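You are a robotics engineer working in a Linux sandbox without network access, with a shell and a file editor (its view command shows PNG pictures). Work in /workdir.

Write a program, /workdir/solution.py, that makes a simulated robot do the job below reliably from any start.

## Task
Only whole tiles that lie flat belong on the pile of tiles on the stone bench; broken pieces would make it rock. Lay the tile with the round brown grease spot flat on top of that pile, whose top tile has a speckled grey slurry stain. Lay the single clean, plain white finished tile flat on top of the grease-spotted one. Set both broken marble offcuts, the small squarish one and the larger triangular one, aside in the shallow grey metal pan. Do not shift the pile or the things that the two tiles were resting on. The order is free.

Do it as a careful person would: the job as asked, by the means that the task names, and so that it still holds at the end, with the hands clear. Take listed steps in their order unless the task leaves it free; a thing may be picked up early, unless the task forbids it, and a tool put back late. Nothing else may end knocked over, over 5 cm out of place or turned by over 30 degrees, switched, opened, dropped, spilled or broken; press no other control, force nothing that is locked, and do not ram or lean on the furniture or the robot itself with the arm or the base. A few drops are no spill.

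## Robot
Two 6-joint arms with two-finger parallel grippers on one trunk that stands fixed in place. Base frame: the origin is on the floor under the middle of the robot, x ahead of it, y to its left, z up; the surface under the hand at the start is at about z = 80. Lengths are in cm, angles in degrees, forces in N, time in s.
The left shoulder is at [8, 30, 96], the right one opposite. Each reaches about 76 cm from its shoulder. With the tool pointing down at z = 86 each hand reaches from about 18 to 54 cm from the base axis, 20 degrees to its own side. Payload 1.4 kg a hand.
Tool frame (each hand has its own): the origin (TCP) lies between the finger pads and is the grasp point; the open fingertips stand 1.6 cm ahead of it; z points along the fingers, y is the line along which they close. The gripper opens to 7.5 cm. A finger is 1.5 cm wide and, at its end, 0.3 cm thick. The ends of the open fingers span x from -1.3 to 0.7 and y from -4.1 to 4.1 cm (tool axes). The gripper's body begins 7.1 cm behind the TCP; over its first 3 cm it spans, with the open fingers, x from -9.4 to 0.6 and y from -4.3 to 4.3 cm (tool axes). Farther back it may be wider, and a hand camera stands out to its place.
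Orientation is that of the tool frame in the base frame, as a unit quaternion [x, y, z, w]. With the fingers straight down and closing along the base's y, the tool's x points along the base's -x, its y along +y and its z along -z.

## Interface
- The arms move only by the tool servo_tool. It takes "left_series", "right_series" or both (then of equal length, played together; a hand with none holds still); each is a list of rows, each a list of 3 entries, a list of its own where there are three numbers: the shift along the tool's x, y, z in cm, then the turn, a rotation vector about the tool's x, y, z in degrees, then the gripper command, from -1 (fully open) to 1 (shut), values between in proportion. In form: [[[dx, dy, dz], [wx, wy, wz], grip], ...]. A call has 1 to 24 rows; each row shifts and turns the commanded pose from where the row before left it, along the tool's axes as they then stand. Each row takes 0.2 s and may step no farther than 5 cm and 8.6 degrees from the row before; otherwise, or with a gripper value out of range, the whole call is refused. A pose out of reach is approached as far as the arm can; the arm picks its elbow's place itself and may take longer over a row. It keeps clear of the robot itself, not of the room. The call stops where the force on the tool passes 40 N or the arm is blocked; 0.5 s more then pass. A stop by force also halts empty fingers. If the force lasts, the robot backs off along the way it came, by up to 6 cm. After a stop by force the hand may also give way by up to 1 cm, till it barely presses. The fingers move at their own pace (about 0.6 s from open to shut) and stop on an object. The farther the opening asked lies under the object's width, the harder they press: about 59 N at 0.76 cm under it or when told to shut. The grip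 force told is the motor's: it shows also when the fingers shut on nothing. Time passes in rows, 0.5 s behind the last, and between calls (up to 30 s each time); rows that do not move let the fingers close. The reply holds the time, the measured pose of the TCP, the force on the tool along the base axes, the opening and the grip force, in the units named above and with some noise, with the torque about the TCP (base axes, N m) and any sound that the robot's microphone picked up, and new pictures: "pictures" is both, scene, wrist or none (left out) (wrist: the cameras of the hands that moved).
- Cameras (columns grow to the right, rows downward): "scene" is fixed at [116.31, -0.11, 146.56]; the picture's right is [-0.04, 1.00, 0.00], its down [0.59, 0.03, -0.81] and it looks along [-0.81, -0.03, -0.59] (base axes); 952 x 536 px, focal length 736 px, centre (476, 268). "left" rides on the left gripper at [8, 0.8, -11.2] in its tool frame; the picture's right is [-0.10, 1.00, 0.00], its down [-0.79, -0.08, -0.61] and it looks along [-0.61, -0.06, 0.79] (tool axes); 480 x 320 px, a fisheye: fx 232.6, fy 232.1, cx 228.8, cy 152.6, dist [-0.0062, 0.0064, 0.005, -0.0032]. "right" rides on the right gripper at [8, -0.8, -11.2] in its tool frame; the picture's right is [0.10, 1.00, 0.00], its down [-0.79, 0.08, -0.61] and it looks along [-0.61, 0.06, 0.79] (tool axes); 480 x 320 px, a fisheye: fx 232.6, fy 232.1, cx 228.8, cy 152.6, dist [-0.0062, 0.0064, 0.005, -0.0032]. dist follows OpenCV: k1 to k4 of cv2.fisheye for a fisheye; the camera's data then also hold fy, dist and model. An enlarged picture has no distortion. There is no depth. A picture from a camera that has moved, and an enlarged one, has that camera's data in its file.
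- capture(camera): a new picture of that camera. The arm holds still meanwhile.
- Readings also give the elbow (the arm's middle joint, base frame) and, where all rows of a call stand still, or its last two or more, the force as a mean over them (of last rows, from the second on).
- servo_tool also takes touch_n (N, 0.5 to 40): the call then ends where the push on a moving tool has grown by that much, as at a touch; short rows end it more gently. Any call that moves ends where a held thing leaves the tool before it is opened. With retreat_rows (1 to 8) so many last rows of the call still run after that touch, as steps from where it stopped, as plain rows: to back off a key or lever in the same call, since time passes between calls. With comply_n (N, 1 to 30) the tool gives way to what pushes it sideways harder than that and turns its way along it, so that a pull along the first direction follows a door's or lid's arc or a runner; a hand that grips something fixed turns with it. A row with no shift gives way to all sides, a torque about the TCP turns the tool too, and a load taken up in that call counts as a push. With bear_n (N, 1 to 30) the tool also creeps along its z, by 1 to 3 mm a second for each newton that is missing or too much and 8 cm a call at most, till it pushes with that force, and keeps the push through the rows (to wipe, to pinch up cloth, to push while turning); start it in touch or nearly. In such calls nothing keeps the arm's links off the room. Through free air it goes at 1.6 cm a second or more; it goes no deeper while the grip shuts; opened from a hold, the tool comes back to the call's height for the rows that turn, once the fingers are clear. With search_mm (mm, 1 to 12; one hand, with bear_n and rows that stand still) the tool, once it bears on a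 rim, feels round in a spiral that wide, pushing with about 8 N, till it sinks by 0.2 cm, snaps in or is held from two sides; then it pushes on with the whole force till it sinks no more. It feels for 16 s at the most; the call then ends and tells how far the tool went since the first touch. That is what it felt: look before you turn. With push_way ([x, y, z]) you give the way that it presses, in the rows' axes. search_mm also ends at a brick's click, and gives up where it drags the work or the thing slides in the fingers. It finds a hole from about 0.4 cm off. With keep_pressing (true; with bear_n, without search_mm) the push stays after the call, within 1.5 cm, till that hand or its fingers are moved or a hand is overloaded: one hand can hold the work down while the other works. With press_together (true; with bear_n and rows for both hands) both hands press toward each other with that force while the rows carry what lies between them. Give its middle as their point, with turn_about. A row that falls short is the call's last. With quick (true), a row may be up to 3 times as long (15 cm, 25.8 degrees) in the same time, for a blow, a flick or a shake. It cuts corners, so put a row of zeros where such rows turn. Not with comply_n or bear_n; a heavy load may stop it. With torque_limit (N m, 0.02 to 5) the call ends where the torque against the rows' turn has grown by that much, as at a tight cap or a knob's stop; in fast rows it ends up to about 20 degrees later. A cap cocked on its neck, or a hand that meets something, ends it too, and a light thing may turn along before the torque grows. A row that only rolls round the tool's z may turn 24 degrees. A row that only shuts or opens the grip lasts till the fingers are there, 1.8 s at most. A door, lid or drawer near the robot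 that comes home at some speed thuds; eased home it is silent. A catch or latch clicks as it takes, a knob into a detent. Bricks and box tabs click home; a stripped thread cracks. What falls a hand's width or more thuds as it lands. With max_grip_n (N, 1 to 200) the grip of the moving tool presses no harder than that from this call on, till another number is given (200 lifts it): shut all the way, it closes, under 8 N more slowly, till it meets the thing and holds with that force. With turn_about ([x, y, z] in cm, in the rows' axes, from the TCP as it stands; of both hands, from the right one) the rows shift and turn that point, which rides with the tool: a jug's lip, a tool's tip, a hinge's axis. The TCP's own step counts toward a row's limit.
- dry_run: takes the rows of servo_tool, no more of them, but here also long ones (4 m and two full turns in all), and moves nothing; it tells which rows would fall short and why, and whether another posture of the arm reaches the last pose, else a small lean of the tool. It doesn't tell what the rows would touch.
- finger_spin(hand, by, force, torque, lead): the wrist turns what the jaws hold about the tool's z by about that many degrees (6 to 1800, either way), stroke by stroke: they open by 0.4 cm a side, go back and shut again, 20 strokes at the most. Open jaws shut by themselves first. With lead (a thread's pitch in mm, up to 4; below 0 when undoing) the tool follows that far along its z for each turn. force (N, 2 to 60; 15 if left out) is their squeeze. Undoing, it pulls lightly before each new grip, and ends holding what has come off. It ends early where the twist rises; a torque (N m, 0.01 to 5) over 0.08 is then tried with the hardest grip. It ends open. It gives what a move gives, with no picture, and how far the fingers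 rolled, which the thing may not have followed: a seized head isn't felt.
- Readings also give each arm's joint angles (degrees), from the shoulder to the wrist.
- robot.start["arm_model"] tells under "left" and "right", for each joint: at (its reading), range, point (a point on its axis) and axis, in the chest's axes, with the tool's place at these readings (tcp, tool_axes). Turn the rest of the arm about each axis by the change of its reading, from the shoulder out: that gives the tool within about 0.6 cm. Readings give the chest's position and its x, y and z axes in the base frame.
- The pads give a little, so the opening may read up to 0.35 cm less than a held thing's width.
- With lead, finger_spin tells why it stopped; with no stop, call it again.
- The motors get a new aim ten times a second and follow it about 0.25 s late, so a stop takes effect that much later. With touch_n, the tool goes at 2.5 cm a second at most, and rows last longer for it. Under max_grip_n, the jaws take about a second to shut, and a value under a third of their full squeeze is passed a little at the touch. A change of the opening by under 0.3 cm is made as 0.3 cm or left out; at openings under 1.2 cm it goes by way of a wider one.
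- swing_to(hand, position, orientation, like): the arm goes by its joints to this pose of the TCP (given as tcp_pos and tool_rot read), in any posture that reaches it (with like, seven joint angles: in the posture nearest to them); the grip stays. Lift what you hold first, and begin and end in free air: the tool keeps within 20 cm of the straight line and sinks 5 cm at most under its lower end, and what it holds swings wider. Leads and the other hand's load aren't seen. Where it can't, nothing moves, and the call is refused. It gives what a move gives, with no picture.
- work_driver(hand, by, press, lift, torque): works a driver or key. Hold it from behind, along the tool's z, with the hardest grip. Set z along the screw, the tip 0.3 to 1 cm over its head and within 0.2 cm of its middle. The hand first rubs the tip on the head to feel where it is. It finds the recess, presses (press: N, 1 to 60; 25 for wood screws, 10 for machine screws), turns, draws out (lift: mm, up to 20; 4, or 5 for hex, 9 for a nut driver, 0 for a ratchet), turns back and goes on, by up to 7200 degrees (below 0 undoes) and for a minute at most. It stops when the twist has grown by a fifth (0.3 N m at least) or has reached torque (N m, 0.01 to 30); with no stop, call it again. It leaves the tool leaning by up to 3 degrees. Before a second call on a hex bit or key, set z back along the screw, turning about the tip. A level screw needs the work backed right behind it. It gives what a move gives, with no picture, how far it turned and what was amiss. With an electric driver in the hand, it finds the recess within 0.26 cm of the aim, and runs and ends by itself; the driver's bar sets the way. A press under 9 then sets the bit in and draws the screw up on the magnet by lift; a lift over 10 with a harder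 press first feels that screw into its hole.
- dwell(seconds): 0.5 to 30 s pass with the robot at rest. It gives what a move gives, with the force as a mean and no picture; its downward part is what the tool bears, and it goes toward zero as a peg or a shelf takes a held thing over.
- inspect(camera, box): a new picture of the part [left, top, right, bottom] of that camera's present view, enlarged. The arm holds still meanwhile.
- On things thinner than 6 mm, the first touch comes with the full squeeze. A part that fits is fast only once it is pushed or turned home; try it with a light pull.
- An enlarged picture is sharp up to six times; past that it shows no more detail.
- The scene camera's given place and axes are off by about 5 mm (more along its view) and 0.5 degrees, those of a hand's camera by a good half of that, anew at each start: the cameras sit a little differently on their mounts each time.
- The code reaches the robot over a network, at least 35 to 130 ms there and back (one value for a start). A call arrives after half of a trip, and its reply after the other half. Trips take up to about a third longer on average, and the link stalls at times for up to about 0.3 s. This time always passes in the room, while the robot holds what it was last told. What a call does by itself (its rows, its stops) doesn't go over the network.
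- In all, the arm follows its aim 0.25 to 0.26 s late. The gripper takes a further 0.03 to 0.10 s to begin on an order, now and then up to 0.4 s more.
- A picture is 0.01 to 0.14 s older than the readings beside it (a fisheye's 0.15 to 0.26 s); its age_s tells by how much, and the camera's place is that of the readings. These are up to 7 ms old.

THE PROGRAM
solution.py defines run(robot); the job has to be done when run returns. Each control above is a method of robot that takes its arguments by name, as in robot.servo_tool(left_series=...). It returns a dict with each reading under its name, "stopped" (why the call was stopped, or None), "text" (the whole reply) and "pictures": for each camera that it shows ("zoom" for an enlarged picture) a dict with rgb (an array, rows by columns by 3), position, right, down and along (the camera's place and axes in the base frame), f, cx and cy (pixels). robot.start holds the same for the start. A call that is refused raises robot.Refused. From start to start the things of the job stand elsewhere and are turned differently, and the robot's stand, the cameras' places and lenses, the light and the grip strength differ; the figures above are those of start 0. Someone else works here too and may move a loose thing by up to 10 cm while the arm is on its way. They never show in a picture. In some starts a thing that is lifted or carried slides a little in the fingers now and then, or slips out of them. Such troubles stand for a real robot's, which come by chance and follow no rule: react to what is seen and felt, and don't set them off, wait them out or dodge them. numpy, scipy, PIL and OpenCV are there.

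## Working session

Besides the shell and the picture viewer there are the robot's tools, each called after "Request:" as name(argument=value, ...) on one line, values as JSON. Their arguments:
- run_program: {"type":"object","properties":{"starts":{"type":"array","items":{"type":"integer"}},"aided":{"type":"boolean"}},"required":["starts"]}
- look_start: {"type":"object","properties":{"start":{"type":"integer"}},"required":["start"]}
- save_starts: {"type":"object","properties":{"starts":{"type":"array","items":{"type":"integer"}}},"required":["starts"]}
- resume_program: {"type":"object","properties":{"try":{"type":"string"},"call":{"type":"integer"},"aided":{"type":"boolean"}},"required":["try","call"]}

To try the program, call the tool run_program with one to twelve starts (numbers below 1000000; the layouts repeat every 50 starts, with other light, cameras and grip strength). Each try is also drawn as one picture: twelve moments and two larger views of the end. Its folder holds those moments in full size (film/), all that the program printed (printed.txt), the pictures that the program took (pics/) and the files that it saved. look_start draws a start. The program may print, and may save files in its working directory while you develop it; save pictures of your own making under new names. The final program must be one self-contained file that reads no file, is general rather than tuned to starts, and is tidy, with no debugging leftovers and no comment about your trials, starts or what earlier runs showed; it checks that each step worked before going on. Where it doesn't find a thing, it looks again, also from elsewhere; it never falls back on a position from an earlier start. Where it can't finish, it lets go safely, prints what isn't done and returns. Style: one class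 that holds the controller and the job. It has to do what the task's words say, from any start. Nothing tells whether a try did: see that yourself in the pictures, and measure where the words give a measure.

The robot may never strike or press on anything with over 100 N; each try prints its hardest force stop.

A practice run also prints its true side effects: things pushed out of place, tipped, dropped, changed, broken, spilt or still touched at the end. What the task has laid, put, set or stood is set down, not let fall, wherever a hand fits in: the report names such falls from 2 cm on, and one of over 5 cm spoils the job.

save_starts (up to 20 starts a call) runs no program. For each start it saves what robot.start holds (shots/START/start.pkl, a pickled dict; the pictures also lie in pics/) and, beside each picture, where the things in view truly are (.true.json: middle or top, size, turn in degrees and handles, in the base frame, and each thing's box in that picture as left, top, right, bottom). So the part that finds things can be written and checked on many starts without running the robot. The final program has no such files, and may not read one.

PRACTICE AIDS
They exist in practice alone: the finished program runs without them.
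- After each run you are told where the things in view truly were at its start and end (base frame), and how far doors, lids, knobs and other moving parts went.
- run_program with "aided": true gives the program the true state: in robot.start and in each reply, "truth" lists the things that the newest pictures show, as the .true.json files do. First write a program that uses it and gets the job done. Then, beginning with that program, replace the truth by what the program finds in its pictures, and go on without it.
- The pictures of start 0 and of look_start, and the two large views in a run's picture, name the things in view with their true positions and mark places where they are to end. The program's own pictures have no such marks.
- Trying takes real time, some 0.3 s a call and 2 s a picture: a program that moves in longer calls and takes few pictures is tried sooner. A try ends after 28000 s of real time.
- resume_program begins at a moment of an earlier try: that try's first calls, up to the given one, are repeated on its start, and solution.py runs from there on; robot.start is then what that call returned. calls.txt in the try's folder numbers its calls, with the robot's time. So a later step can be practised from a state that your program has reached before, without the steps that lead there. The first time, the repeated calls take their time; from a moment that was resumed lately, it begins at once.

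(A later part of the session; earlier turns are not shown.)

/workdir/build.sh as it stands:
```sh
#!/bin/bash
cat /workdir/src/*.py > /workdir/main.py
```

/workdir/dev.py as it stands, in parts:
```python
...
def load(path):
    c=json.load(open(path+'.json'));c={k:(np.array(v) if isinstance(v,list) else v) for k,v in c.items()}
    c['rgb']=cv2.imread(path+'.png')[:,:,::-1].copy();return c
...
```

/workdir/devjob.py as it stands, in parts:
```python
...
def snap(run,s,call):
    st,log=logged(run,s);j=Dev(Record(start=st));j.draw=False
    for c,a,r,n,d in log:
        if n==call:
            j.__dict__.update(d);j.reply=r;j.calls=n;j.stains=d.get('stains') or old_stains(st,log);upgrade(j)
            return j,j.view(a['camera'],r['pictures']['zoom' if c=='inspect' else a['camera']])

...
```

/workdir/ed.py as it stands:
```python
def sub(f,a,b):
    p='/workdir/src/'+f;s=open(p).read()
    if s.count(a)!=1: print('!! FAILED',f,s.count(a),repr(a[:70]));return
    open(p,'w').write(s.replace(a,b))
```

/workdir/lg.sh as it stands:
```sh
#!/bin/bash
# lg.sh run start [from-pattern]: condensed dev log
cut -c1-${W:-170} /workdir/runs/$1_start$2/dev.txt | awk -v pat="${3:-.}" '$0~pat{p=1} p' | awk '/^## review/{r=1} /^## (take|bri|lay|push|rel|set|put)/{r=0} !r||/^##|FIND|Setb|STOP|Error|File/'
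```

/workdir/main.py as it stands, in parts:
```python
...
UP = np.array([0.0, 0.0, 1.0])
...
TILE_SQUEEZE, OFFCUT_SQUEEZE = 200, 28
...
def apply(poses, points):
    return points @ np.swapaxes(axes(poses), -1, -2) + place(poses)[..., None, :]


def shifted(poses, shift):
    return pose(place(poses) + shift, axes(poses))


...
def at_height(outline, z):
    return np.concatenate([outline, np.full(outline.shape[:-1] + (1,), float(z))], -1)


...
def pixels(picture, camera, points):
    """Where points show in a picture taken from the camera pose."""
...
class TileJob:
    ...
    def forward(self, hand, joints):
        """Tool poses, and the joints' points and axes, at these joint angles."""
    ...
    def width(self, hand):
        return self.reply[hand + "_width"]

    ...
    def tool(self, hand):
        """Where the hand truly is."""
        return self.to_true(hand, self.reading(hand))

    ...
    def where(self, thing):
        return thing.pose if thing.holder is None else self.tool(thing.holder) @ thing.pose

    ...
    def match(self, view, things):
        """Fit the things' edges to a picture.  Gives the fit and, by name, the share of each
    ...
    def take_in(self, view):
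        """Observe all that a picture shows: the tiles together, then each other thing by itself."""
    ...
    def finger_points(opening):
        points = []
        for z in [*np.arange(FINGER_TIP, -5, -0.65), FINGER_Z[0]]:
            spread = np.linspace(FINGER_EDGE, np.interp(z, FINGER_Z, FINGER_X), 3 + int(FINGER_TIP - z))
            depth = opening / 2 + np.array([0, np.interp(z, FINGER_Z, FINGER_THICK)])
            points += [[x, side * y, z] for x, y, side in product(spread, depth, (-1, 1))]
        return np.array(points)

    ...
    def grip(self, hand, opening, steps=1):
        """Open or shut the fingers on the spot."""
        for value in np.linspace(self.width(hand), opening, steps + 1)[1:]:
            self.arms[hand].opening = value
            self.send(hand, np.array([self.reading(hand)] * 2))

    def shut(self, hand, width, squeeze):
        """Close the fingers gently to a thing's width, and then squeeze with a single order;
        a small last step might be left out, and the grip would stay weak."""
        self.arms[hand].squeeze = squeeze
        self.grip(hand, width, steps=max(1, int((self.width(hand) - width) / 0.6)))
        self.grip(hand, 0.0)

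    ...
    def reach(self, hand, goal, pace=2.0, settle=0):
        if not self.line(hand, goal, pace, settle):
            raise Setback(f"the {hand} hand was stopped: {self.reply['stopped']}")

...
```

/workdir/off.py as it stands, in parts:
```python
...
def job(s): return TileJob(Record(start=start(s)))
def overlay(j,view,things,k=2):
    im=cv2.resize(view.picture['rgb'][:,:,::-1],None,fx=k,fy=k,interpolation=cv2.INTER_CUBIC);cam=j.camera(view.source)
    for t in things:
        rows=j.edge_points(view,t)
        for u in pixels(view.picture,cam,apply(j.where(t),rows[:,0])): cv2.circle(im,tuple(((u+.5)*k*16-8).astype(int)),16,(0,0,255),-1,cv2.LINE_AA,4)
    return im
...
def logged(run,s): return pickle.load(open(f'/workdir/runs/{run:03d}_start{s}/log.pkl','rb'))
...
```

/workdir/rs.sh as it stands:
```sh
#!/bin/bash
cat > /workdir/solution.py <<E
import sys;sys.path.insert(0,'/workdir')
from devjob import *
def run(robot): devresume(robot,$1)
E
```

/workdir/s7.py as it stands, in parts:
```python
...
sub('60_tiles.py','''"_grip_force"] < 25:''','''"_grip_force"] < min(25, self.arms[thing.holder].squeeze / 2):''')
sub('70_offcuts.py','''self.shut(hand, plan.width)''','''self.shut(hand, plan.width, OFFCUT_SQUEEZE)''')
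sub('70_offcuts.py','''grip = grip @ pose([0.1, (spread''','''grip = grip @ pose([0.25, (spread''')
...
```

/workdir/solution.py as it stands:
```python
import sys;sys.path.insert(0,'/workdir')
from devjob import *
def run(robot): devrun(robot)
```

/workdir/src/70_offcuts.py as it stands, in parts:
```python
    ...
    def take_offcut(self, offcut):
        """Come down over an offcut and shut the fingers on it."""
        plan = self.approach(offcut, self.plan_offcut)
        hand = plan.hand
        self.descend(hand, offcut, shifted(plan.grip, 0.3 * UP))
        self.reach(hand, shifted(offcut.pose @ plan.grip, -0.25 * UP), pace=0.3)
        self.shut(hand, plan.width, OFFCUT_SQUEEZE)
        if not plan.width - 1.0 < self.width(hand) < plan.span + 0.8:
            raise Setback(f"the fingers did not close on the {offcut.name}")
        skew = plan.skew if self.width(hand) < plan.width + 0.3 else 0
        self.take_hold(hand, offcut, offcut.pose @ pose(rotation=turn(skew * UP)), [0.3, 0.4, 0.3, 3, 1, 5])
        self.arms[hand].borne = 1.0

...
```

```bash
cd /workdir; ./build.sh; awk 'length>120{print FILENAME": "FNR": "length}' main.py; cat > lint.py <<'E'
import ast,re,sys
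src=open('main.py').read();t=ast.parse(src)
names=[n.name for n in ast.walk(t) if isinstance(n,(ast.FunctionDef,ast.ClassDef))]
for n in t.body:
    if isinstance(n,ast.Assign):
        names+=[x.id for x in ast.walk(n.targets[0]) if isinstance(x,ast.Name)]
    if isinstance(n,(ast.Import,ast.ImportFrom)): names+=[a.asname or a.name for a in n.names]
for n in names:
    if len(re.findall(r'\b'+n+r'\b',src))<2: print('unused',n)
for f in ast.walk(t):
    if isinstance(f,ast.FunctionDef):
        st={x.id for x in ast.walk(f) if isinstance(x,ast.Name) and isinstance(x.ctx,ast.Store)}|{a.arg for a in f.args.args}
        ld={x.id for x in ast.walk(f) if isinstance(x,ast.Name) and isinstance(x.ctx,ast.Load)}
        if st-ld-{'_'}: print(f.name,'unused locals',st-ld-{'_'})
print([n.lineno for n in ast.walk(t) if isinstance(n,ast.While)],len(src.split('\n')))
E
python lint.py; grep -n "open(\|truth\|print(" main.py; grep -n "rake\|raking" main.py; sed -n '/def describe_arm/,/arm.wrist =/p' main.py
```

```text
unused __init__
edges unused locals {'self'}
edge_profiles unused locals {'self'}
rest_pose unused locals {'self'}
[688] 1941
1918:            print("Setback:", setback)
1936:        print("Not done: " + ", ".join(self.left_to_do()) if self.left_to_do() else "Done.")
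    def describe_arm(self, hand):
        """An arm's geometry and its camera's mount, with room in the filter for their errors."""
        start = self.robot.start
        model = start["arm_model"][hand]
        chest = pose(start["chest position"], np.transpose(start["chest axes"]))
        arm = Record(
            at=np.array(model["at"])[JOINTS],
            limits=np.array(model["range"])[JOINTS],
            points=apply(chest, np.array(model["point"])[JOINTS]),
            axes=unit(np.array(model["axis"])[JOINTS] @ axes(chest).T),
            tool=chest @ pose(model["tcp"], Rotation.from_matrix(
                np.transpose(model["tool_axes"])).as_matrix()),
            slot=self.new_slot(ARM_DOUBT + DRIFT_DOUBT),
            mount_slot=self.new_slot(MOUNT_DOUBT),
            fingers=Record(name="fingers", kind="fingers", pose=pose(), holder=hand, slot=self.new_slot([0] * 6)),
            opening=OPEN, squeeze=TILE_SQUEEZE, load=None, borne=0.0,
            lead=np.zeros(6), seen_at=self.reading(hand))
        self.state[arm.slot[6:11]] = ARM_GIVE
        reach = np.linalg.lstsq(np.c_[arm.axes[4], -arm.axes[5]],
                                arm.points[5] - arm.points[4], rcond=None)[0]
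        wrist = arm.points[4] + reach[0] * arm.axes[4]
        arm.wrist = (wrist - place(arm.tool)) @ axes(arm.tool)
```

Request:
run_program(starts=[255,256,257,258,259,261,262,263], aided=true)

```text
start 255: the program ran to its end; ended at 330 s after 262 calls; force stops 0; side effects: none; picture: runs/051_start255/film.png
truly, at the start (base frame, cm): grease-spotted tile middle [58.5, -10.2, 87.5], turned 90.0 degrees; slurry-stained tile middle [59.0, 10.0, 90.5], turned 90.0 degrees; finished tile middle [56.4, 32.5, 93.0], turned 90.0 degrees; marble offcut middle [41.1, 16.8, 80.5], turned -154.0 degrees; settling pan middle [42.0, -4.0, 81.1], turned 180.0 degrees; marble offcut middle [43.2, -29.8, 80.5], turned 39.0 degrees; spare polishing wheel middle [56.5, 32.9, 86.2], turned 90.0 degrees; drying rack middle [59.0, -15.0, 83.5], turned 90.0 degrees; raw tile middle [59.0, 10.0, 88.5], turned 90.0 degrees; raw tile middle [59.0, 10.0, 89.5], turned 90.0 degrees; raw tile middle [59.0, 10.0, 87.5], turned 90.0 degrees; raw tile middle [59.0, 10.0, 84.5], turned 90.0 degrees; raw tile middle [59.0, 10.0, 83.5], turned 90.0 degrees; raw tile middle [59.0, 10.0, 82.5], turned 90.0 degrees; raw tile middle [59.0, 10.0, 81.5], turned 90.0 degrees; raw tile middle [60.5, 10.0, 86.5], turned 90.0 degrees
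truly, at the end (base frame, cm): grease-spotted tile middle [59.2, 9.8, 91.4], turned 90.0 degrees; slurry-stained tile middle [59.2, 10.0, 90.4], turned 90.0 degrees; finished tile middle [59.1, 9.8, 92.4], turned 90.0 degrees; marble offcut middle [40.0, -0.8, 80.9], turned -180.0 degrees; settling pan middle [42.0, -4.0, 81.1], turned 180.0 degrees; marble offcut middle [42.7, -5.4, 80.9], turned 87.0 degrees; spare polishing wheel middle [56.5, 32.9, 86.3], turned 90.0 degrees; batch card middle [68.0, -48.0, 80.1], turned -90.0 degrees
truly, parts that move: bench scale tare button slides from 0 (shut) to 2 (open) mm: -0 at the start, -0 to -0 on the way, -0 at the end
   STOPPED 194 stopped in row 1 (left hand): the held thing left the tool; the commanded pose is now the measured one
Done.
END calls 262 t=330 cpu 69

start 256: the program ran to its end; ended at 317 s after 266 calls; force stops 0; side effects: none; picture: runs/051_start256/film.png
truly, at the start (base frame, cm): grease-spotted tile middle [58.5, -20.2, 87.5], turned 90.0 degrees; slurry-stained tile middle [59.0, 0.0, 90.5], turned 90.0 degrees; finished tile middle [56.4, 22.5, 93.0], turned 90.0 degrees; marble offcut middle [45.3, 0.7, 80.5], turned 107.0 degrees; settling pan middle [41.4, -15.4, 81.1], turned 170.0 degrees; marble offcut middle [40.3, -34.0, 80.5], turned -94.0 degrees; drying rack middle [59.0, -25.0, 83.5], turned 90.0 degrees; spare polishing wheel middle [56.5, 22.9, 86.2], turned 90.0 degrees; raw tile middle [59.0, 0.0, 88.5], turned 90.0 degrees; raw tile middle [59.0, 0.0, 89.5], turned 90.0 degrees; raw tile middle [59.0, 0.0, 87.5], turned 90.0 degrees; raw tile middle [59.0, 0.0, 84.5], turned 90.0 degrees; raw tile middle [59.0, 0.0, 83.5], turned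 90.0 degrees; raw tile middle [59.0, 0.0, 82.5], turned 90.0 degrees; raw tile middle [59.0, 0.0, 81.5], turned 90.0 degrees; raw tile middle [59.0, 0.0, 80.5], turned 90.0 degrees
truly, at the end (base frame, cm): grease-spotted tile middle [59.1, 0.0, 91.5], turned 90.0 degrees; slurry-stained tile middle [59.2, 0.0, 90.5], turned 90.0 degrees; finished tile middle [58.9, 0.3, 92.5], turned 89.0 degrees; marble offcut middle [38.0, -18.3, 80.9], turned 81.0 degrees; settling pan middle [41.4, -15.4, 81.1], turned 170.0 degrees; marble offcut middle [42.6, -14.0, 80.9], turned -58.0 degrees; spare polishing wheel middle [56.5, 22.9, 86.3], turned 90.0 degrees; drying rack middle [59.0, -25.0, 83.5], turned 90.0 degrees
truly, parts that move: green belt button slides from 0 (shut) to 5 (open) mm: -0 at the start, -0 to -0 on the way, -0 at the end
Done.
END calls 266 t=317 cpu 68

start 257: the program ran to its end; ended at 342 s after 284 calls; force stops 0; side effects: none; picture: runs/051_start257/film.png
truly, at the start (base frame, cm): grease-spotted tile middle [58.5, -15.2, 87.5], turned 90.0 degrees; slurry-stained tile middle [59.0, 5.0, 90.5], turned 90.0 degrees; finished tile middle [56.4, 27.5, 93.0], turned 90.0 degrees; marble offcut middle [45.1, -3.6, 80.5], turned 164.0 degrees; settling pan middle [41.8, -17.2, 81.1], turned 171.0 degrees; marble offcut middle [39.4, -35.2, 80.5], turned 50.0 degrees; drying rack middle [59.0, -20.0, 83.5], turned 90.0 degrees; spare polishing wheel middle [56.5, 27.9, 86.2], turned 90.0 degrees; batch card middle [68.0, -53.0, 80.1], turned -90.0 degrees; raw tile middle [59.0, 5.0, 88.5], turned 90.0 degrees; raw tile middle [59.0, 5.0, 89.5], turned 90.0 degrees; raw tile middle [59.0, 5.0, 87.5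], turned 90.0 degrees; raw tile middle [59.0, 5.0, 84.5], turned 90.0 degrees; raw tile middle [59.0, 5.0, 83.5], turned 90.0 degrees; raw tile middle [59.0, 5.0, 82.5], turned 90.0 degrees; raw tile middle [59.0, 5.0, 81.5], turned 90.0 degrees
truly, at the end (base frame, cm): grease-spotted tile middle [59.1, 5.5, 91.4], turned 90.0 degrees; slurry-stained tile middle [59.2, 5.0, 90.4], turned 90.0 degrees; finished tile middle [59.1, 5.5, 92.4], turned 90.0 degrees; marble offcut middle [40.5, -12.4, 80.9], turned -66.0 degrees; settling pan middle [41.7, -17.2, 81.1], turned 171.0 degrees; marble offcut middle [41.4, -17.8, 80.9], turned 76.0 degrees; spare polishing wheel middle [56.5, 27.9, 86.3], turned 90.0 degrees; drying rack middle [59.0, -20.0, 83.5], turned 90.0 degrees; batch card middle [68.0, -53.0, 80.1], turned -90.0 degrees
   STOPPED 149 stopped in row 2 (right hand): the held thing left the tool; the commanded pose is now the measured one
Done.
END calls 284 t=342 cpu 73

start 258: the program ran to its end; ended at 419 s after 313 calls; force stops 0; side effects: none; picture: runs/051_start258/film.png
truly, at the start (base frame, cm): grease-spotted tile middle [53.5, -15.2, 87.5], turned 90.0 degrees; slurry-stained tile middle [54.0, 5.0, 90.5], turned 90.0 degrees; finished tile middle [51.4, 27.5, 93.0], turned 90.0 degrees; marble offcut middle [33.4, 9.1, 80.5], turned -152.0 degrees; settling pan middle [36.0, -20.3, 81.1], turned 168.0 degrees; marble offcut middle [38.1, -38.8, 80.5], turned -89.0 degrees; drying rack middle [54.0, -20.0, 83.5], turned 90.0 degrees; spare polishing wheel middle [51.5, 27.9, 86.2], turned 90.0 degrees; batch card middle [63.0, -53.0, 80.1], turned -90.0 degrees; raw tile middle [54.0, 5.0, 88.5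], turned 90.0 degrees; raw tile middle [54.0, 5.0, 89.5], turned 90.0 degrees; raw tile middle [54.0, 5.0, 87.5], turned 90.0 degrees; raw tile middle [54.0, 5.0, 84.5], turned 90.0 degrees; raw tile middle [54.0, 5.0, 83.5], turned 90.0 degrees; raw tile middle [54.0, 5.0, 82.5], turned 90.0 degrees; raw tile middle [54.0, 5.0, 81.5], turned 90.0 degrees
truly, at the end (base frame, cm): grease-spotted tile middle [54.2, 5.2, 91.4], turned 90.0 degrees; slurry-stained tile middle [54.2, 5.0, 90.4], turned 90.0 degrees; finished tile middle [54.0, 5.0, 92.4], turned 90.0 degrees; marble offcut middle [34.9, -17.4, 80.9], turned -165.0 degrees; settling pan middle [36.0, -20.3, 81.1], turned 167.0 degrees; marble offcut middle [36.7, -22.6, 80.9], turned -39.0 degrees; spare polishing wheel middle [51.5, 27.9, 86.3], turned 90.0 degrees; drying rack middle [54.0, -20.0, 83.5], turned 90.0 degrees; batch card middle [63.0, -53.0, 80.1], turned -90.0 degrees; green belt button middle [63.0, 69.0, 88.2], slid to -0.0 (shut 0.0, open 0.5); rubber stamp middle [64.0, -64.0, 83.9], turned -90.0 degrees
truly, parts that move: green belt button slides from 0 (shut) to 5 (open) mm: -0 at the start, -0 to -0 on the way, -0 at the end; bench scale tare button slides from 0 (shut) to 2 (open) mm: -0 at the start, -0 to -0 on the way, -0 at the end
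Setback: the triangular offcut is not where it was
Done.
END calls 313 t=419 cpu 85

start 259: the program ran to its end; ended at 332 s after 268 calls; force stops 0; side effects: none; picture: runs/051_start259/film.png
truly, at the start (base frame, cm): grease-spotted tile middle [53.5, -10.2, 87.5], turned 90.0 degrees; slurry-stained tile middle [54.0, 10.0, 90.5], turned 90.0 degrees; finished tile middle [51.4, 32.5, 93.0], turned 90.0 degrees; marble offcut middle [32.1, 21.6, 80.5], turned -42.0 degrees; settling pan middle [34.3, -3.8, 81.1], turned 176.0 degrees; marble offcut middle [38.9, -24.9, 80.5], turned -141.0 degrees; spare polishing wheel middle [51.5, 32.9, 86.2], turned 90.0 degrees; drying rack middle [54.0, -15.0, 83.5], turned 90.0 degrees; batch card middle [63.0, -48.0, 80.1], turned -90.0 degrees; raw tile middle [54.0, 10.0, 88.5], turned 90.0 degrees; raw tile middle [54.0, 10.0, 89.5], turned 90.0 degrees; raw tile middle [54.0, 10.0, 87.5], turned 90.0 degrees; raw tile middle [54.0, 10.0, 84.5], turned 90.0 degrees; raw tile middle [54.0, 10.0, 83.5], turned 90.0 degrees; raw tile middle [54.0, 10.0, 82.5], turned 90.0 degrees; raw tile middle [54.0, 10.0, 81.5], turned 90.0 degrees
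truly, at the end (base frame, cm): grease-spotted tile middle [54.2, 10.1, 91.5], turned 90.0 degrees; slurry-stained tile middle [54.2, 10.0, 90.5], turned 90.0 degrees; finished tile middle [54.1, 9.9, 92.5], turned 91.0 degrees; marble offcut middle [36.7, -0.1, 80.9], turned -3.0 degrees; settling pan middle [34.3, -3.8, 81.1], turned 176.0 degrees; marble offcut middle [33.2, -6.2, 80.9], turned 123.0 degrees; spare polishing wheel middle [51.5, 32.9, 86.3], turned 90.0 degrees; batch card middle [63.0, -48.0, 80.1], turned -90.0 degrees; drying rack middle [54.0, -15.0, 83.5], turned 90.0 degrees; rubber stamp middle [64.0, -59.0, 83.9], turned -90.0 degrees; raw tile middle [54.1, 10.0, 89.5], turned 90.0 degrees; raw tile middle [54.1, 10.0, 88.5], turned 90.0 degrees; raw tile middle [54.1, 10.0, 87.5], turned 90.0 degrees; raw tile middle [54.1, 10.0, 84.5], turned 90.0 degrees; raw tile middle [55.6, 10.0, 86.5], turned 90.0 degrees
Done.
END calls 268 t=332 cpu 69

start 261: the program ran to its end; ended at 315 s after 263 calls; force stops 0; side effects: none; picture: runs/051_start261/film.png
truly, at the start (base frame, cm): grease-spotted tile middle [58.5, -15.2, 87.5], turned 90.0 degrees; slurry-stained tile middle [59.0, 5.0, 90.5], turned 90.0 degrees; finished tile middle [56.4, 27.5, 93.0], turned 90.0 degrees; marble offcut middle [37.0, 6.3, 80.5], turned 37.0 degrees; settling pan middle [41.6, -6.9, 81.1], turned 0.0 degrees; marble offcut middle [42.5, -30.6, 80.5], turned -23.0 degrees; drying rack middle [59.0, -20.0, 83.5], turned 90.0 degrees; spare polishing wheel middle [56.5, 27.9, 86.2], turned 90.0 degrees; batch card middle [68.0, -53.0, 80.1], turned -90.0 degrees; raw tile middle [59.0, 5.0, 88.5], turned 90.0 degrees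; raw tile middle [59.0, 5.0, 89.5], turned 90.0 degrees; raw tile middle [59.0, 5.0, 87.5], turned 90.0 degrees; raw tile middle [59.0, 5.0, 84.5], turned 90.0 degrees; raw tile middle [59.0, 5.0, 83.5], turned 90.0 degrees; raw tile middle [59.0, 5.0, 82.5], turned 90.0 degrees; raw tile middle [59.0, 5.0, 81.5], turned 90.0 degrees
truly, at the end (base frame, cm): grease-spotted tile middle [59.2, 5.1, 91.4], turned 90.0 degrees; slurry-stained tile middle [59.2, 5.0, 90.4], turned 90.0 degrees; finished tile middle [59.1, 4.8, 92.4], turned 90.0 degrees; marble offcut middle [40.8, -10.8, 80.9], turned 51.0 degrees; settling pan middle [41.6, -6.9, 81.1], turned 0.0 degrees; marble offcut middle [43.2, -4.9, 80.9], turned -35.0 degrees; spare polishing wheel middle [56.5, 27.9, 86.3], turned 90.0 degrees; drying rack middle [59.0, -20.0, 83.5], turned 90.0 degrees; batch card middle [68.0, -53.0, 80.1], turned -90.0 degrees
Done.
END calls 263 t=315 cpu 72

start 262: the program ran to its end; ended at 535 s after 413 calls; force stops 0; side effects: none; picture: runs/051_start262/film.png
truly, at the start (base frame, cm): grease-spotted tile middle [53.5, -15.2, 87.5], turned 90.0 degrees; slurry-stained tile middle [54.0, 5.0, 90.5], turned 90.0 degrees; finished tile middle [51.4, 27.5, 93.0], turned 90.0 degrees; marble offcut middle [41.9, 4.7, 80.5], turned -68.0 degrees; settling pan middle [37.0, -9.0, 81.1], turned 180.0 degrees; marble offcut middle [32.0, -23.9, 80.5], turned -86.0 degrees; drying rack middle [54.0, -20.0, 83.5], turned 90.0 degrees; spare polishing wheel middle [51.5, 27.9, 86.2], turned 90.0 degrees; batch card middle [63.0, -53.0, 80.1], turned -90.0 degrees; raw tile middle [54.0, 5.0, 88.5], turned 90.0 degrees; raw tile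 middle [54.0, 5.0, 89.5], turned 90.0 degrees; raw tile middle [54.0, 5.0, 87.5], turned 90.0 degrees; raw tile middle [54.0, 5.0, 84.5], turned 90.0 degrees; raw tile middle [54.0, 5.0, 83.5], turned 90.0 degrees; raw tile middle [54.0, 5.0, 82.5], turned 90.0 degrees; raw tile middle [54.0, 5.0, 81.5], turned 90.0 degrees
truly, at the end (base frame, cm): grease-spotted tile middle [54.0, 5.0, 91.4], turned 90.0 degrees; slurry-stained tile middle [54.2, 5.0, 90.4], turned 90.0 degrees; finished tile middle [54.0, 4.8, 92.4], turned 90.0 degrees; marble offcut middle [36.3, -13.9, 80.9], turned 152.0 degrees; settling pan middle [37.0, -9.0, 81.1], turned -180.0 degrees; marble offcut middle [38.4, -6.9, 80.9], turned -37.0 degrees; spare polishing wheel middle [51.5, 27.9, 86.3], turned 90.0 degrees; drying rack middle [54.0, -20.0, 83.5], turned 90.0 degrees; batch card middle [63.0, -53.0, 80.1], turned -90.0 degrees; rubber stamp middle [64.0, -64.0, 83.9], turned -90.0 degrees; green belt button middle [63.0, 69.0, 88.2], slid to -0.0 (shut 0.0, open 0.5)
truly, parts that move: green belt button slides from 0 (shut) to 5 (open) mm: -0 at the start, -0 to -0 on the way, -0 at the end
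Setback: the fingers did not close on the triangular offcut
Setback: the small offcut needs another grip to go into the pan
Done.
END calls 413 t=535 cpu 104

start 263: the program ran to its end; ended at 340 s after 273 calls; force stops 0; side effects: none; picture: runs/051_start263/film.png
truly, at the start (base frame, cm): grease-spotted tile middle [53.5, -15.2, 87.5], turned 90.0 degrees; slurry-stained tile middle [54.0, 5.0, 90.5], turned 90.0 degrees; finished tile middle [51.4, 27.5, 93.0], turned 90.0 degrees; marble offcut middle [38.9, 4.4, 80.5], turned -103.0 degrees; settling pan middle [37.0, -9.0, 81.1], turned 180.0 degrees; marble offcut middle [36.6, -32.0, 80.5], turned 48.0 degrees; drying rack middle [54.0, -20.0, 83.5], turned 90.0 degrees; spare polishing wheel middle [51.5, 27.9, 86.2], turned 90.0 degrees; batch card middle [63.0, -53.0, 80.1], turned -90.0 degrees; raw tile middle [54.0, 5.0, 89.5], turned 90.0 degrees; raw tile middle [54.0, 5.0, 88.5], turned 90.0 degrees; raw tile middle [54.0, 5.0, 87.5], turned 90.0 degrees; raw tile middle [54.0, 5.0, 84.5], turned 90.0 degrees; raw tile middle [54.0, 5.0, 83.5], turned 90.0 degrees; raw tile middle [54.0, 5.0, 82.5], turned 90.0 degrees; raw tile middle [54.0, 5.0, 81.5], turned 90.0 degrees
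truly, at the end (base frame, cm): grease-spotted tile middle [54.1, 5.0, 91.4], turned 91.0 degrees; slurry-stained tile middle [54.2, 5.0, 90.4], turned 90.0 degrees; finished tile middle [54.0, 4.9, 92.4], turned 90.0 degrees; marble offcut middle [38.7, -5.4, 80.9], turned -137.0 degrees; settling pan middle [37.0, -9.0, 81.1], turned 180.0 degrees; marble offcut middle [35.5, -11.3, 80.9], turned 143.0 degrees; spare polishing wheel middle [51.5, 27.9, 86.3], turned 90.0 degrees; drying rack middle [54.0, -20.0, 83.5], turned 90.0 degrees; batch card middle [63.0, -53.0, 80.1], turned -90.0 degrees; green belt button middle [63.0, 69.0, 88.2], slid to -0.0 (shut 0.0, open 0.5); rubber stamp middle [64.0, -64.0, 83.9], turned -90.0 degrees
truly, parts that move: green belt button slides from 0 (shut) to 5 (open) mm: -0 at the start, -0 to -0 on the way, -0 at the end
   STOPPED 135 stopped in row 1 (right hand): the held thing left the tool; the commanded pose is now the measured one
Done.
END calls 273 t=340 cpu 71
```

```bash
cd /workdir; timeout 200 python q1.py 51,262 2>&1 | tail -20; W=160 ./lg.sh 051 262 | grep -v "^ obs.* \(pile\|grea\|fini\|rack\|whee\)" | awk '/## take_offcut/{n++} n==2' | head -42
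```

```text
== 262
 obs 39 r d0.0 tria 0.98 [-0.67 -0.52  0.04]/-0.3
 reach right call 40 [ 32.14 -24.26  84.17] miss [-0.01  0.01  0.07 -0.09  0.04  0.4 ] F [-0.4, 1.1, 1.5] w 7.5
 obs 41 r d0.0 tria 0.93 [-0.68 -0.51  0.04]/-0.4
 reach right call 42 [ 32.13 -24.26  82.17] miss [ 0.04 -0.06 -0.01 -0.16 -0.3  -0.15] F [-0.5, -0.4, 2.0] w 7.5
 obs 43 r d0.0 tria 0.98 [-0.68 -0.5   0.04]/-0.5
 reach right call 44 [ 32.13 -24.25  82.17] miss [-0.09  0.03 -0.06  0.22  0.02 -0.14] F [-2.7, 0.7, 0.0] w 7.5
 reach right call 45 [ 32.13 -24.25  81.62] miss [ 0.09  0.    0.08 -0.02 -0.24 -0.09] F [0.5, -0.1, 2.6] w 7.5
 grip right call 49 4.889999999506061 -> 6.06 23.3 moved [-0.1  -0.09 -0.   -0.16 -0.01 -0.  ] F [-3.7, -0.1, 2.7]
 grip right call 50 0.0 -> 6.02 23.9 moved [-0.02  0.   -0.   -0.16 -0.   -0.  ] F [-4.4, 0.0, 3.3]
grip in offcut [0.   0.81 1.1 ] y axis [-0. -1. -0.] z [-0.17  0.   -0.99] truth [32.0, -23.9, 80.5] -86.0
  then 299 [32.0, -23.9, 84.4] -85.0 0
## take_offcut 80 t=123 ['small offcut']
 reach left call 82 [39.06  8.15 89.28] miss [-0.09  0.02 -0.09  0.21  0.17 -0.  ] F [3.2, -0.8, 1.1] w 4.5
 obs 83 l d0.3 tria 1.00 [-0.38 -0.38  0.06]/-0.1
 obs 83 l d0.1 smal 1.00 [ 0.28 -0.52 -0.05]/0.0
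 reach left call 84 [41.44  4.85 85.91] miss [-0.04 -0.03 -0.01  0.05 -0.12 -0.11] F [-2.7, 3.7, 1.3] w 4.5
 obs 85 l d0.0 tria 0.70 [-0.38 -0.39  0.05]/-0.1
 obs 85 l d0.1 smal 1.00 [ 0.28 -0.53 -0.05]/-0.2
 reach left call 88 [41.44  4.85 83.91] miss [-0.03  0.13 -0.07 -0.15  0.14  0.3 ] F [2.9, -1.3, 0.2] w 4.5
 obs 89 l d0.0 tria 0.00 [-0.38 -0.39  0.05]/-0.1
 obs 89 l d0.1 smal 0.91 [ 0.29 -0.53 -0.06]/-0.3
 reach left call 92 [41.44  4.85 81.91] miss [-0.    0.05 -0.1  -0.24 -0.24 -0.1 ] F [2.3, -1.3, 1.0] w 4.5
 obs 93 l d0.1 smal 0.73 [ 0.29 -0.53 -0.06]/-0.3
 reach left call 95 [41.44  4.85 81.9 ] miss [ 0.06  0.11 -0.   -0.04 -0.19  0.34] F [0.3, -1.4, 2.6] w 4.5
 reach left call 96 [41.44  4.85 81.35] miss [-0.05 -0.01  0.17 -0.03 -0.01 -0.11] F [-3.1, 1.8, 2.4] w 4.5
 grip left call 98 2.8851520550412917 -> 2.94 0.1 moved [ 0.01 -0.02  0.02 -0.15 -0.03 -0.36] F [1.0, 0.1, 1.9]
 grip left call 99 0.0 -> 2.12 24.6 moved [-0.01 -0.05 -0.02  0.    0.   -0.  ] F [-1.4, -0.1, 2.9]
 reach left call 101 [41.39  4.78 85.58] miss [-0.08 -0.06  0.02 -0.18 -0.03  0.07] F [6.1, -2.8, -1.5] w 2.12
 obs 102 l d0.0 tria 0.50 [-0.38 -0.39  0.05]/-0.1
 obs 102 l d0.0 smal 0.92 [-0.41  0.97  0.3 ]/-5.5 tilt 0.9/1
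 reach left call 104 [37.18 -6.   85.48] miss [ 0.14 -0.08  0.15  0.15 -0.02  0.01] F [2.1, -2.8, -0.3] w 2.12
 obs 105 l d0.0 smal 0.81 [-1.61 -0.45  0.19]/-5.3
FIND confirm pan 106 True [-0.05 -0.45  0.  ]/1.5
## set_offcut_down 106 t=163 ['small offcut']
 reach left call 108 [41.34  4.71 84.88] miss [ 0.13  0.04  0.06 -0.36 -0.33  0.08] F [-1.9, -1.0, 0.8] w 2.12
 reach left call 110 [41.34  4.71 82.88] miss [ 0.03 -0.04 -0.07  0.02 -0.12 -0.17] F [-1.8, 1.7, -0.2] w 2.12
 reach left call 113 [41.34  4.71 80.88] miss [ 0.3  -0.15  0.37 -0.74 -0.98 -0.08] F [-3.0, 2.4, 4.0] w 2.12
 grip left call 115 3.52 -> 3.52 0.1 moved [0.24 0.1  0.01 0.23 0.11 0.25] F [-2.7, 1.4, 4.7]
 reach left call 117 [41.34  4.71 84.88] miss [ 0.28 -0.12  0.29 -0.07 -0.42 -0.05] F [5.1, -3.0, -1.9] w 3.52
 reach left call 119 [38.95  8.09 88.5 ] miss [-0.04  0.12 -0.07  0.06  0.36  0.08] F [0.8, -0.3, 2.0] w 3.52
Setback: the small offcut needs another grip to go into the pan
## review 120 t=181 []
FIND pan 145 9 True [-0.25 -0.5   0.  ]/0.0
## bring 145 t=205 ['grease-spotted tile']
## take_tile 145 t=205 ['grease-spotted tile']
 reach right call 147 [ 43.1  -10.95  96.65] miss [-0.04 -0.08 -0.12 -0.18  0.19 -0.06] F [-0.2, -0.6, -4.0] w 5.5
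 obs 148 r d0.0 smal 0.00 [ 0.18 -0.34 -0.11]/-1.7
 reach right call 150 [ 43.1  -10.95  88.65] miss [ 0.   -0.02  0.01 -0.15 -0.13  0.1 ] F [0.5, -0.1, 3.5] w 5.5
 reach right call 152 [ 44.58 -10.99  88.69] miss [-0.02  0.04 -0.1  -0.15  0.25 -0.12] F [-1.8, -1.2, 1.6] w 5.5
 reach right call 153 [ 46.09 -10.97  88.67] miss [ 0.   -0.   -0.02 -0.13 -0.24  0.27] F [-1.5, -0.6, 0.0] w 5.5
 reach right call 156 [ 47.6  -10.95  88.65] miss [-0.11 -0.11 -0.13 -0.29  0.15 -0.08] F [-0.5, 0.3, 0.9] w 5.5
 grip right call 164 1.1 -> 1.16 4.1 moved [-0.16 -0.16 -0.61 -0.79  1.16  0.02] F [-0.5, 0.1, -0.3]
 grip right call 165 0.0 -> 0.98 52.2 moved [ 0.12  0.07  0.65  0.84 -1.57  0.04] F [-0.5, -0.1, -2.4]
```

View /workdir/p1.png

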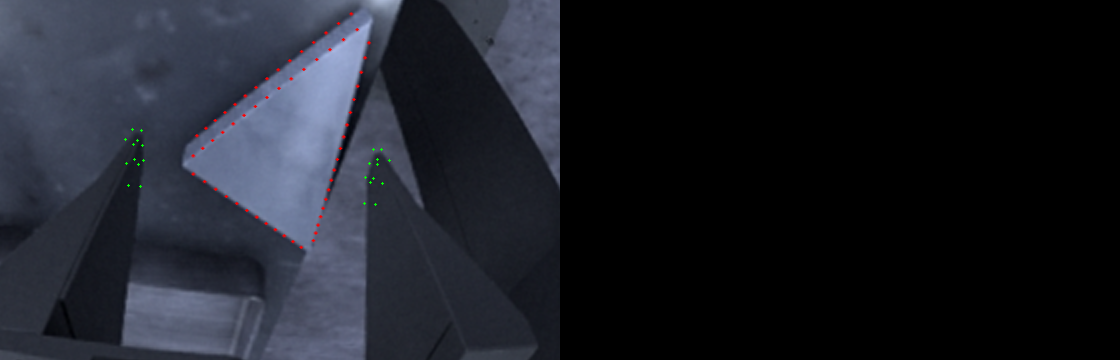

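```bash
cd /workdir; cat > s8.py <<'E'
from ed import *
sub('70_offcuts.py','''        """Come down over an offcut and shut the fingers on it."""''',
'''        """Come down over an offcut and shut the fingers on it, a little higher if they catch on the
        bench's edge."""''')
sub('70_offcuts.py','''        self.shut(hand, plan.width, OFFCUT_SQUEEZE)
''','''        self.shut(hand, plan.width, OFFCUT_SQUEEZE)
        if self.width(hand) > plan.span + 0.4:
            self.grip(hand, plan.opening)
            self.reach(hand, shifted(offcut.pose @ plan.grip, 0.15 * UP), pace=0.3, settle=1)
            self.shut(hand, plan.width, OFFCUT_SQUEEZE)
''')
E
python s8.py; ./build.sh; ./rs.sh "51,262,33"; grep -n "^## bring" runs/051_start262/dev.txt | head -2; sed -n 30,36p runs/051_start262/calls.txt
```

```text
148:## bring 34 t=28 ['triangular offcut']
217:## bring 80 t=123 ['small offcut']
30 43.2 s inspect
31 43.4 s inspect
32 43.5 s inspect
33 56.7 s inspect
34 56.9 s inspect
35 62.4 s servo_tool
36 63.1 s servo_tool
```

```bash
cd /workdir; ./rs.sh "51,262,34"
```

```text
(no output)
```

Request:
resume_program(try="051_start262", call=34, aided=true)

```text
start 262: the program ran to its end; ended at 444 s after 305 calls; force stops 0; side effects: none; picture: runs/052_start262/film.png
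truly, at the start (base frame, cm): grease-spotted tile middle [53.5, -15.2, 87.5], turned 90.0 degrees; slurry-stained tile middle [54.0, 5.0, 90.5], turned 90.0 degrees; finished tile middle [51.4, 27.5, 93.0], turned 90.0 degrees; marble offcut middle [41.9, 4.7, 80.5], turned -68.0 degrees; settling pan middle [37.0, -9.0, 81.1], turned 180.0 degrees; marble offcut middle [32.0, -23.9, 80.5], turned -86.0 degrees; drying rack middle [54.0, -20.0, 83.5], turned 90.0 degrees; spare polishing wheel middle [51.5, 27.9, 86.2], turned 90.0 degrees; batch card middle [63.0, -53.0, 80.1], turned -90.0 degrees; raw tile middle [54.0, 5.0, 88.5], turned 90.0 degrees; raw tile middle [54.0, 5.0, 89.5], turned 90.0 degrees; raw tile middle [54.0, 5.0, 87.5], turned 90.0 degrees; raw tile middle [54.0, 5.0, 84.5], turned 90.0 degrees; raw tile middle [54.0, 5.0, 83.5], turned 90.0 degrees; raw tile middle [54.0, 5.0, 82.5], turned 90.0 degrees; raw tile middle [54.0, 5.0, 81.5], turned 90.0 degrees
truly, at the end (base frame, cm): grease-spotted tile middle [54.1, 5.2, 91.4], turned 91.0 degrees; slurry-stained tile middle [54.2, 5.0, 90.4], turned 90.0 degrees; finished tile middle [53.9, 4.9, 92.4], turned 91.0 degrees; marble offcut middle [35.3, -14.0, 80.9], turned 164.0 degrees; settling pan middle [37.0, -9.0, 81.1], turned 180.0 degrees; marble offcut middle [38.3, -7.8, 80.9], turned -38.0 degrees; spare polishing wheel middle [51.5, 27.9, 86.3], turned 90.0 degrees; drying rack middle [54.0, -20.0, 83.5], turned 90.0 degrees; batch card middle [63.0, -53.0, 80.1], turned -90.0 degrees; rubber stamp middle [64.0, -64.0, 83.9], turned -90.0 degrees; green belt button middle [63.0, 69.0, 88.2], slid to -0.0 (shut 0.0, open 0.5)
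truly, parts that move: green belt button slides from 0 (shut) to 5 (open) mm: -0 at the start, -0 to -0 on the way, -0 at the end; red power switch turns from 0 (shut) to 90 (open) degrees: 0 at the start, 0 to 0 on the way, 0 at the end
Setback: the fingers did not close on the small offcut
Done.
END calls 339 t=444 cpu 62
```

```bash
cd /workdir; W=160 ./lg.sh 052 262 | grep -v "^ obs.* \(pile\|grea\|fini\|rack\|whee\|smal\)" | sed -n 8,26p
```

```text
 obs 41 r d0.1 tria 0.90 [-0.63 -0.49  0.04]/-0.5
 reach right call 42 [ 32.16 -24.05  82.09] miss [ 0.05 -0.05  0.01 -0.01 -0.09 -0.08] F [0.1, 1.6, 2.6] w 7.5
 obs 43 r d0.0 tria 0.97 [-0.65 -0.5   0.04]/-0.6
 reach right call 44 [ 32.14 -24.06  82.09] miss [-0.05  0.05 -0.04 -0.18  0.05  0.28] F [0.2, 0.2, 1.7] w 7.5
 reach right call 45 [ 32.14 -24.06  81.54] miss [ 0.02  0.01  0.13  0.3   0.06 -0.11] F [-1.7, 1.1, 3.1] w 7.48
 grip right call 49 4.889999999506061 -> 5.74 25.2 moved [-0.16 -0.03 -0.   -0.21 -0.23 -0.81] F [-3.2, 2.4, 3.7]
 grip right call 50 0.0 -> 5.72 25.4 moved [-0.02  0.01 -0.    0.    0.    0.  ] F [-4.3, 1.0, 3.0]
 grip right call 51 7.49 -> 7.48 0.0 moved [-0.76 -0.07  0.17  0.09  1.94 -0.16] F [-4.4, 1.7, 6.2]
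 reach right call 53 [ 32.14 -24.06  81.94] miss [ 0.33  0.06  0.07  0.18 -1.07  0.37] F [2.5, 1.0, -0.2] w 7.5
 grip right call 57 4.889999999506061 -> 5.02 0.1 moved [-0.25 -0.11 -0.   -0.26  0.56 -0.25] F [0.3, 0.8, -0.6]
 grip right call 58 0.0 -> 4.82 24.7 moved [-0.09 -0.02  0.01  0.   -0.    0.  ] F [-0.1, -0.1, 0.3]
 reach right call 60 [ 32.13 -24.12  85.98] miss [-0.02  0.03  0.   -0.15 -0.02  0.07] F [0.5, -1.4, -1.7] w 4.82
 obs 61 r d0.0 tria 0.71 [-0.67 -0.44  0.03]/-1.0
 reach right call 63 [38.15 -8.31 86.22] miss [ 0.11  0.04 -0.02  0.1   0.   -0.14] F [3.5, 1.0, -1.3] w 4.82
 obs 64 r d0.0 tria 0.43 [-0.41 -1.13  0.09]/-1.0
FIND confirm pan 65 True [ 0.2  -0.75  0.  ]/0.0
## set_offcut_down 65 t=102 ['triangular offcut']
 reach right call 67 [38.35 -8.31 86.22] miss [-0.01  0.    0.1  -0.11  0.   -0.26] F [-3.0, -3.5, -1.4] w 4.82
 reach right call 68 [38.35 -8.31 84.22] miss [ 0.05  0.04  0.1   0.2  -0.11  0.11] F [-0.3, 0.9, 1.1] w 4.82
```

```bash
cd /workdir; W=160 ./lg.sh 052 262 | grep -v "^ obs.* \(pile\|grea\|fini\|rack\|whee\|tria\)" | awk '/## take_offcut/{n++} n==2' | head -16; cat > s12.py <<'E'
from devjob import *
def show(run,s,call):
    j,v=snap(run,s,call);t=j.things['small offcut'];hand=v.source
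    sys.stdout=open('/dev/null','w');j.take_in(v);sys.stdout=sys.__stdout__
    g=np.linalg.inv(j.tool(hand))@j.where(t);T=j.T[t.name]
    print(call,'corners in tool',apply(g,at_height(t.outline,-.5)).tolist().__repr__()[:0],apply(g,at_height(t.outline,-.5)).round(2).tolist(),'pitch',np.degrees(np.arcsin(-j.tool(hand)[2,2])).round(),T['centre'],T['yaw'])
    im=overlay(j,v,[t],2)
    for p in pixels(v.picture,v.camera,apply(j.tool(hand),j.finger_points(j.width(hand))[:24])): cv2.circle(im,tuple(int(x) for x in p*2),1,(0,255,0),-1)
    return cv2.resize(im[140:400,300:660],None,fx=1.5,fy=1.5)
ims=[show(*map(int,a.split(','))) for a in sys.argv[1:]]
while len(ims)%2: ims.append(0*ims[0])
cv2.imwrite('p1.png',np.vstack([np.hstack(ims[i:i+2]) for i in range(0,len(ims),2)]))
E
timeout 100 python s12.py 51,262,93 51,262,102
```

```text
## take_offcut 77 t=114 ['small offcut']
 reach right call 80 [ 30. -44. 102.] miss [ 0.1   0.01 -0.04  0.31  0.26 -0.36] F [-5.4, 2.4, -4.9] w 6.22
 reach left call 82 [39.05  7.99 89.36] miss [-0.08 -0.04 -0.07 -0.11  0.23 -0.47] F [0.3, -1.2, 0.1] w 4.5
 obs 83 l d0.2 smal 0.97 [ 0.23 -0.56 -0.09]/-0.6
 reach left call 84 [41.39  4.82 85.88] miss [ 0.04  0.07 -0.    0.02 -0.19 -0.03] F [-1.8, 2.1, 2.2] w 4.5
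 obs 85 l d0.1 smal 0.97 [ 0.21 -0.57 -0.08]/-0.9
 reach left call 87 [41.37  4.82 83.88] miss [-0.01 -0.01 -0.04 -0.11 -0.06 -0.01] F [1.7, 0.8, 1.5] w 4.5
 obs 88 l d0.1 smal 0.94 [ 0.21 -0.57 -0.09]/-0.9
 reach left call 89 [41.37  4.81 81.88] miss [-0.01 -0.09 -0.   -0.05 -0.06 -0.14] F [0.2, 0.5, 1.4] w 4.5
 obs 90 l d0.0 smal 0.83 [ 0.21 -0.57 -0.09]/-0.9
 reach left call 92 [41.37  4.82 81.88] miss [ 0.24 -0.1   0.21 -0.04 -0.39  0.09] F [-3.6, 1.2, 0.5] w 4.5
 reach left call 93 [41.37  4.82 81.33] miss [-0.01 -0.    0.12 -0.02  0.11 -0.03] F [-0.7, 1.3, 3.4] w 4.5
 grip left call 95 2.8851520550412917 -> 2.9 0.1 moved [-0.01 -0.   -0.    0.    0.   -0.  ] F [0.4, 0.7, 3.0]
 grip left call 96 0.0 -> 0.0 5.1 moved [ 0.02  0.    0.01 -0.14 -0.04 -0.02] F [-0.4, 0.6, 3.1]
Setback: the fingers did not close on the small offcut
 grip left call 98 2.0 -> 2.0 0.1 moved [ 0.01 -0.01 -0.    0.    0.   -0.  ] F [-0.2, 0.5, 2.8]
93 corners in tool  [[1.67, -0.58, 0.29], [-0.7, -1.45, 2.95], [-0.83, 1.44, 3.1], [1.54, 1.44, 0.44]] pitch 42.0 [41.9, 4.7, 80.5] -68.0
102 corners in tool  [[1.07, -0.39, -0.19], [-1.26, -1.24, 2.52], [-1.4, 1.64, 2.64], [0.93, 1.63, -0.05]] pitch 42.0 [42.7, 3.1, 84.6] -63.0
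```

View /workdir/p1.png

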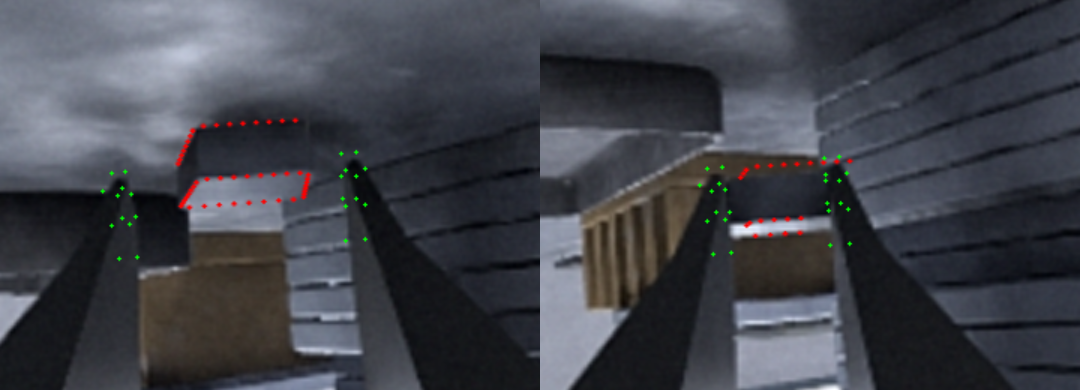

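```bash
cd /workdir; cat > s13.py <<'E'
from devjob import *
import glob,re,os
R=[]
for d in sorted(glob.glob('runs/0[345][0-9]_start*')):
    run,s=int(d[5:8]),int(d.split('start')[1])
    if run<36 or not os.path.exists(d+'/soft.pkl'): continue
    L=open(d+'/dev.txt').read().split('\n');soft={c:(h,q) for c,h,_,q,*_ in pickle.load(open(d+'/soft.pkl','rb'))}
    name=None
    for i,l in enumerate(L):
        if l.startswith('## '): name=l.split("'")[1][:3] if l.startswith('## take_offcut') else None
        m=re.match(r' grip (\w+) call (\d+) 0.0 -> ([\d.]+) ([\d.]+)',l)
        if name and m and L[i-1].startswith(' grip'):
            w=float(L[i-1].split()[4]);h,q=soft[int(m[2])];T=J.forward(h,q)[0] if 'J' in dir() else (J:=job(0)).forward(h,q)[0]
            p=np.degrees(np.arctan2(-T[2,2],-T[2,0]));R.append((name,round(w,1),round(p),float(m[3]),run,s))
R.sort()
for k in sorted({r[:2] for r in R}):
    for lo,hi in((0,49),(49,65),(65,95),(95,140)):
        x=[r for r in R if r[:2]==k and lo<=r[2]<hi]
        if x: print(k,lo,len(x),' '.join('%.2f%s'%(r[3],'*' if r[4]>=45 else '') for r in sorted(x,key=lambda r:r[3])[:14]))
E
timeout 300 python s13.py; grep "FIND small" runs/052_start262/dev.txt; grep -m3 -A0 "obs 1[0-9][0-9] .*smal" runs/052_start262/dev.txt; python - <<'E'
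import sys;sys.path.insert(0,'/workdir')
from devjob import *
st,log=logged(52,262);last=None
for c,a,r,n,d in log:
    T=d['T'].get('small offcut')
    if T and T['centre']!=last: print(n,T['centre'],T['yaw'],T['tilt']);last=T['centre']
E
```

```text
('sma', 2.8) 0 2 2.34 2.70
('sma', 2.8) 49 10 2.48 2.56 2.59 2.59 2.64* 2.68* 2.68* 2.70 2.73 2.75
('sma', 2.8) 65 8 2.51* 2.53 2.56 2.56 2.56 2.56 2.59* 2.65
('sma', 2.9) 0 4 0.00* 2.12* 2.26 2.65
('sma', 2.9) 49 8 2.41 2.54* 2.56 2.60 2.61 2.62 2.64* 2.68*
('sma', 2.9) 65 18 2.46 2.48 2.52 2.53* 2.55 2.55* 2.56 2.57 2.58 2.58 2.59 2.59 2.59 2.62*
('sma', 2.9) 95 1 2.74
('sma', 3.6) 0 5 3.48 3.49 3.53* 3.56 4.27
('sma', 3.6) 49 6 3.48 3.49 3.50 3.51 3.55 3.56*
('sma', 3.6) 65 8 3.50 3.50 3.52 3.52 3.52 3.53 3.54* 3.56*
('tri', 4.9) 49 6 0.00 4.79 4.79 4.80 4.82 4.83*
('tri', 4.9) 65 69 0.00 0.00 2.28 3.83 4.77 4.78 4.79 4.79 4.79 4.79 4.79 4.79 4.79 4.80
('tri', 4.9) 95 1 4.85*
FIND small offcut 124 9 True [-0.  -0.4  0. ]/-2.0
FIND small offcut 271 1 True [ 0.2 -0.6  0. ]/-3.0
 obs 102 l d0.0 smal 0.13 [-1.29  2.13 -0.09]/-5.0
--
 obs 105 l d0.0 smal 0.08 [-1.29  2.11 -0.09]/-5.0
--
 obs 108 l d0.0 smal 0.19 [-1.29  2.1  -0.09]/-5.0
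37 [41.9, 4.7, 80.5] -68.0 0
102 [43.4, 2.0, 80.5] -64.0 0
271 [36.4, 6.4, 80.5] -63.0 0
294 [36.6, 6.3, 84.7] -63.0 0
298 [35.6, -12.5, 84.8] 140.0 1
313 [35.3, -14.0, 80.9] 164.0 0
```

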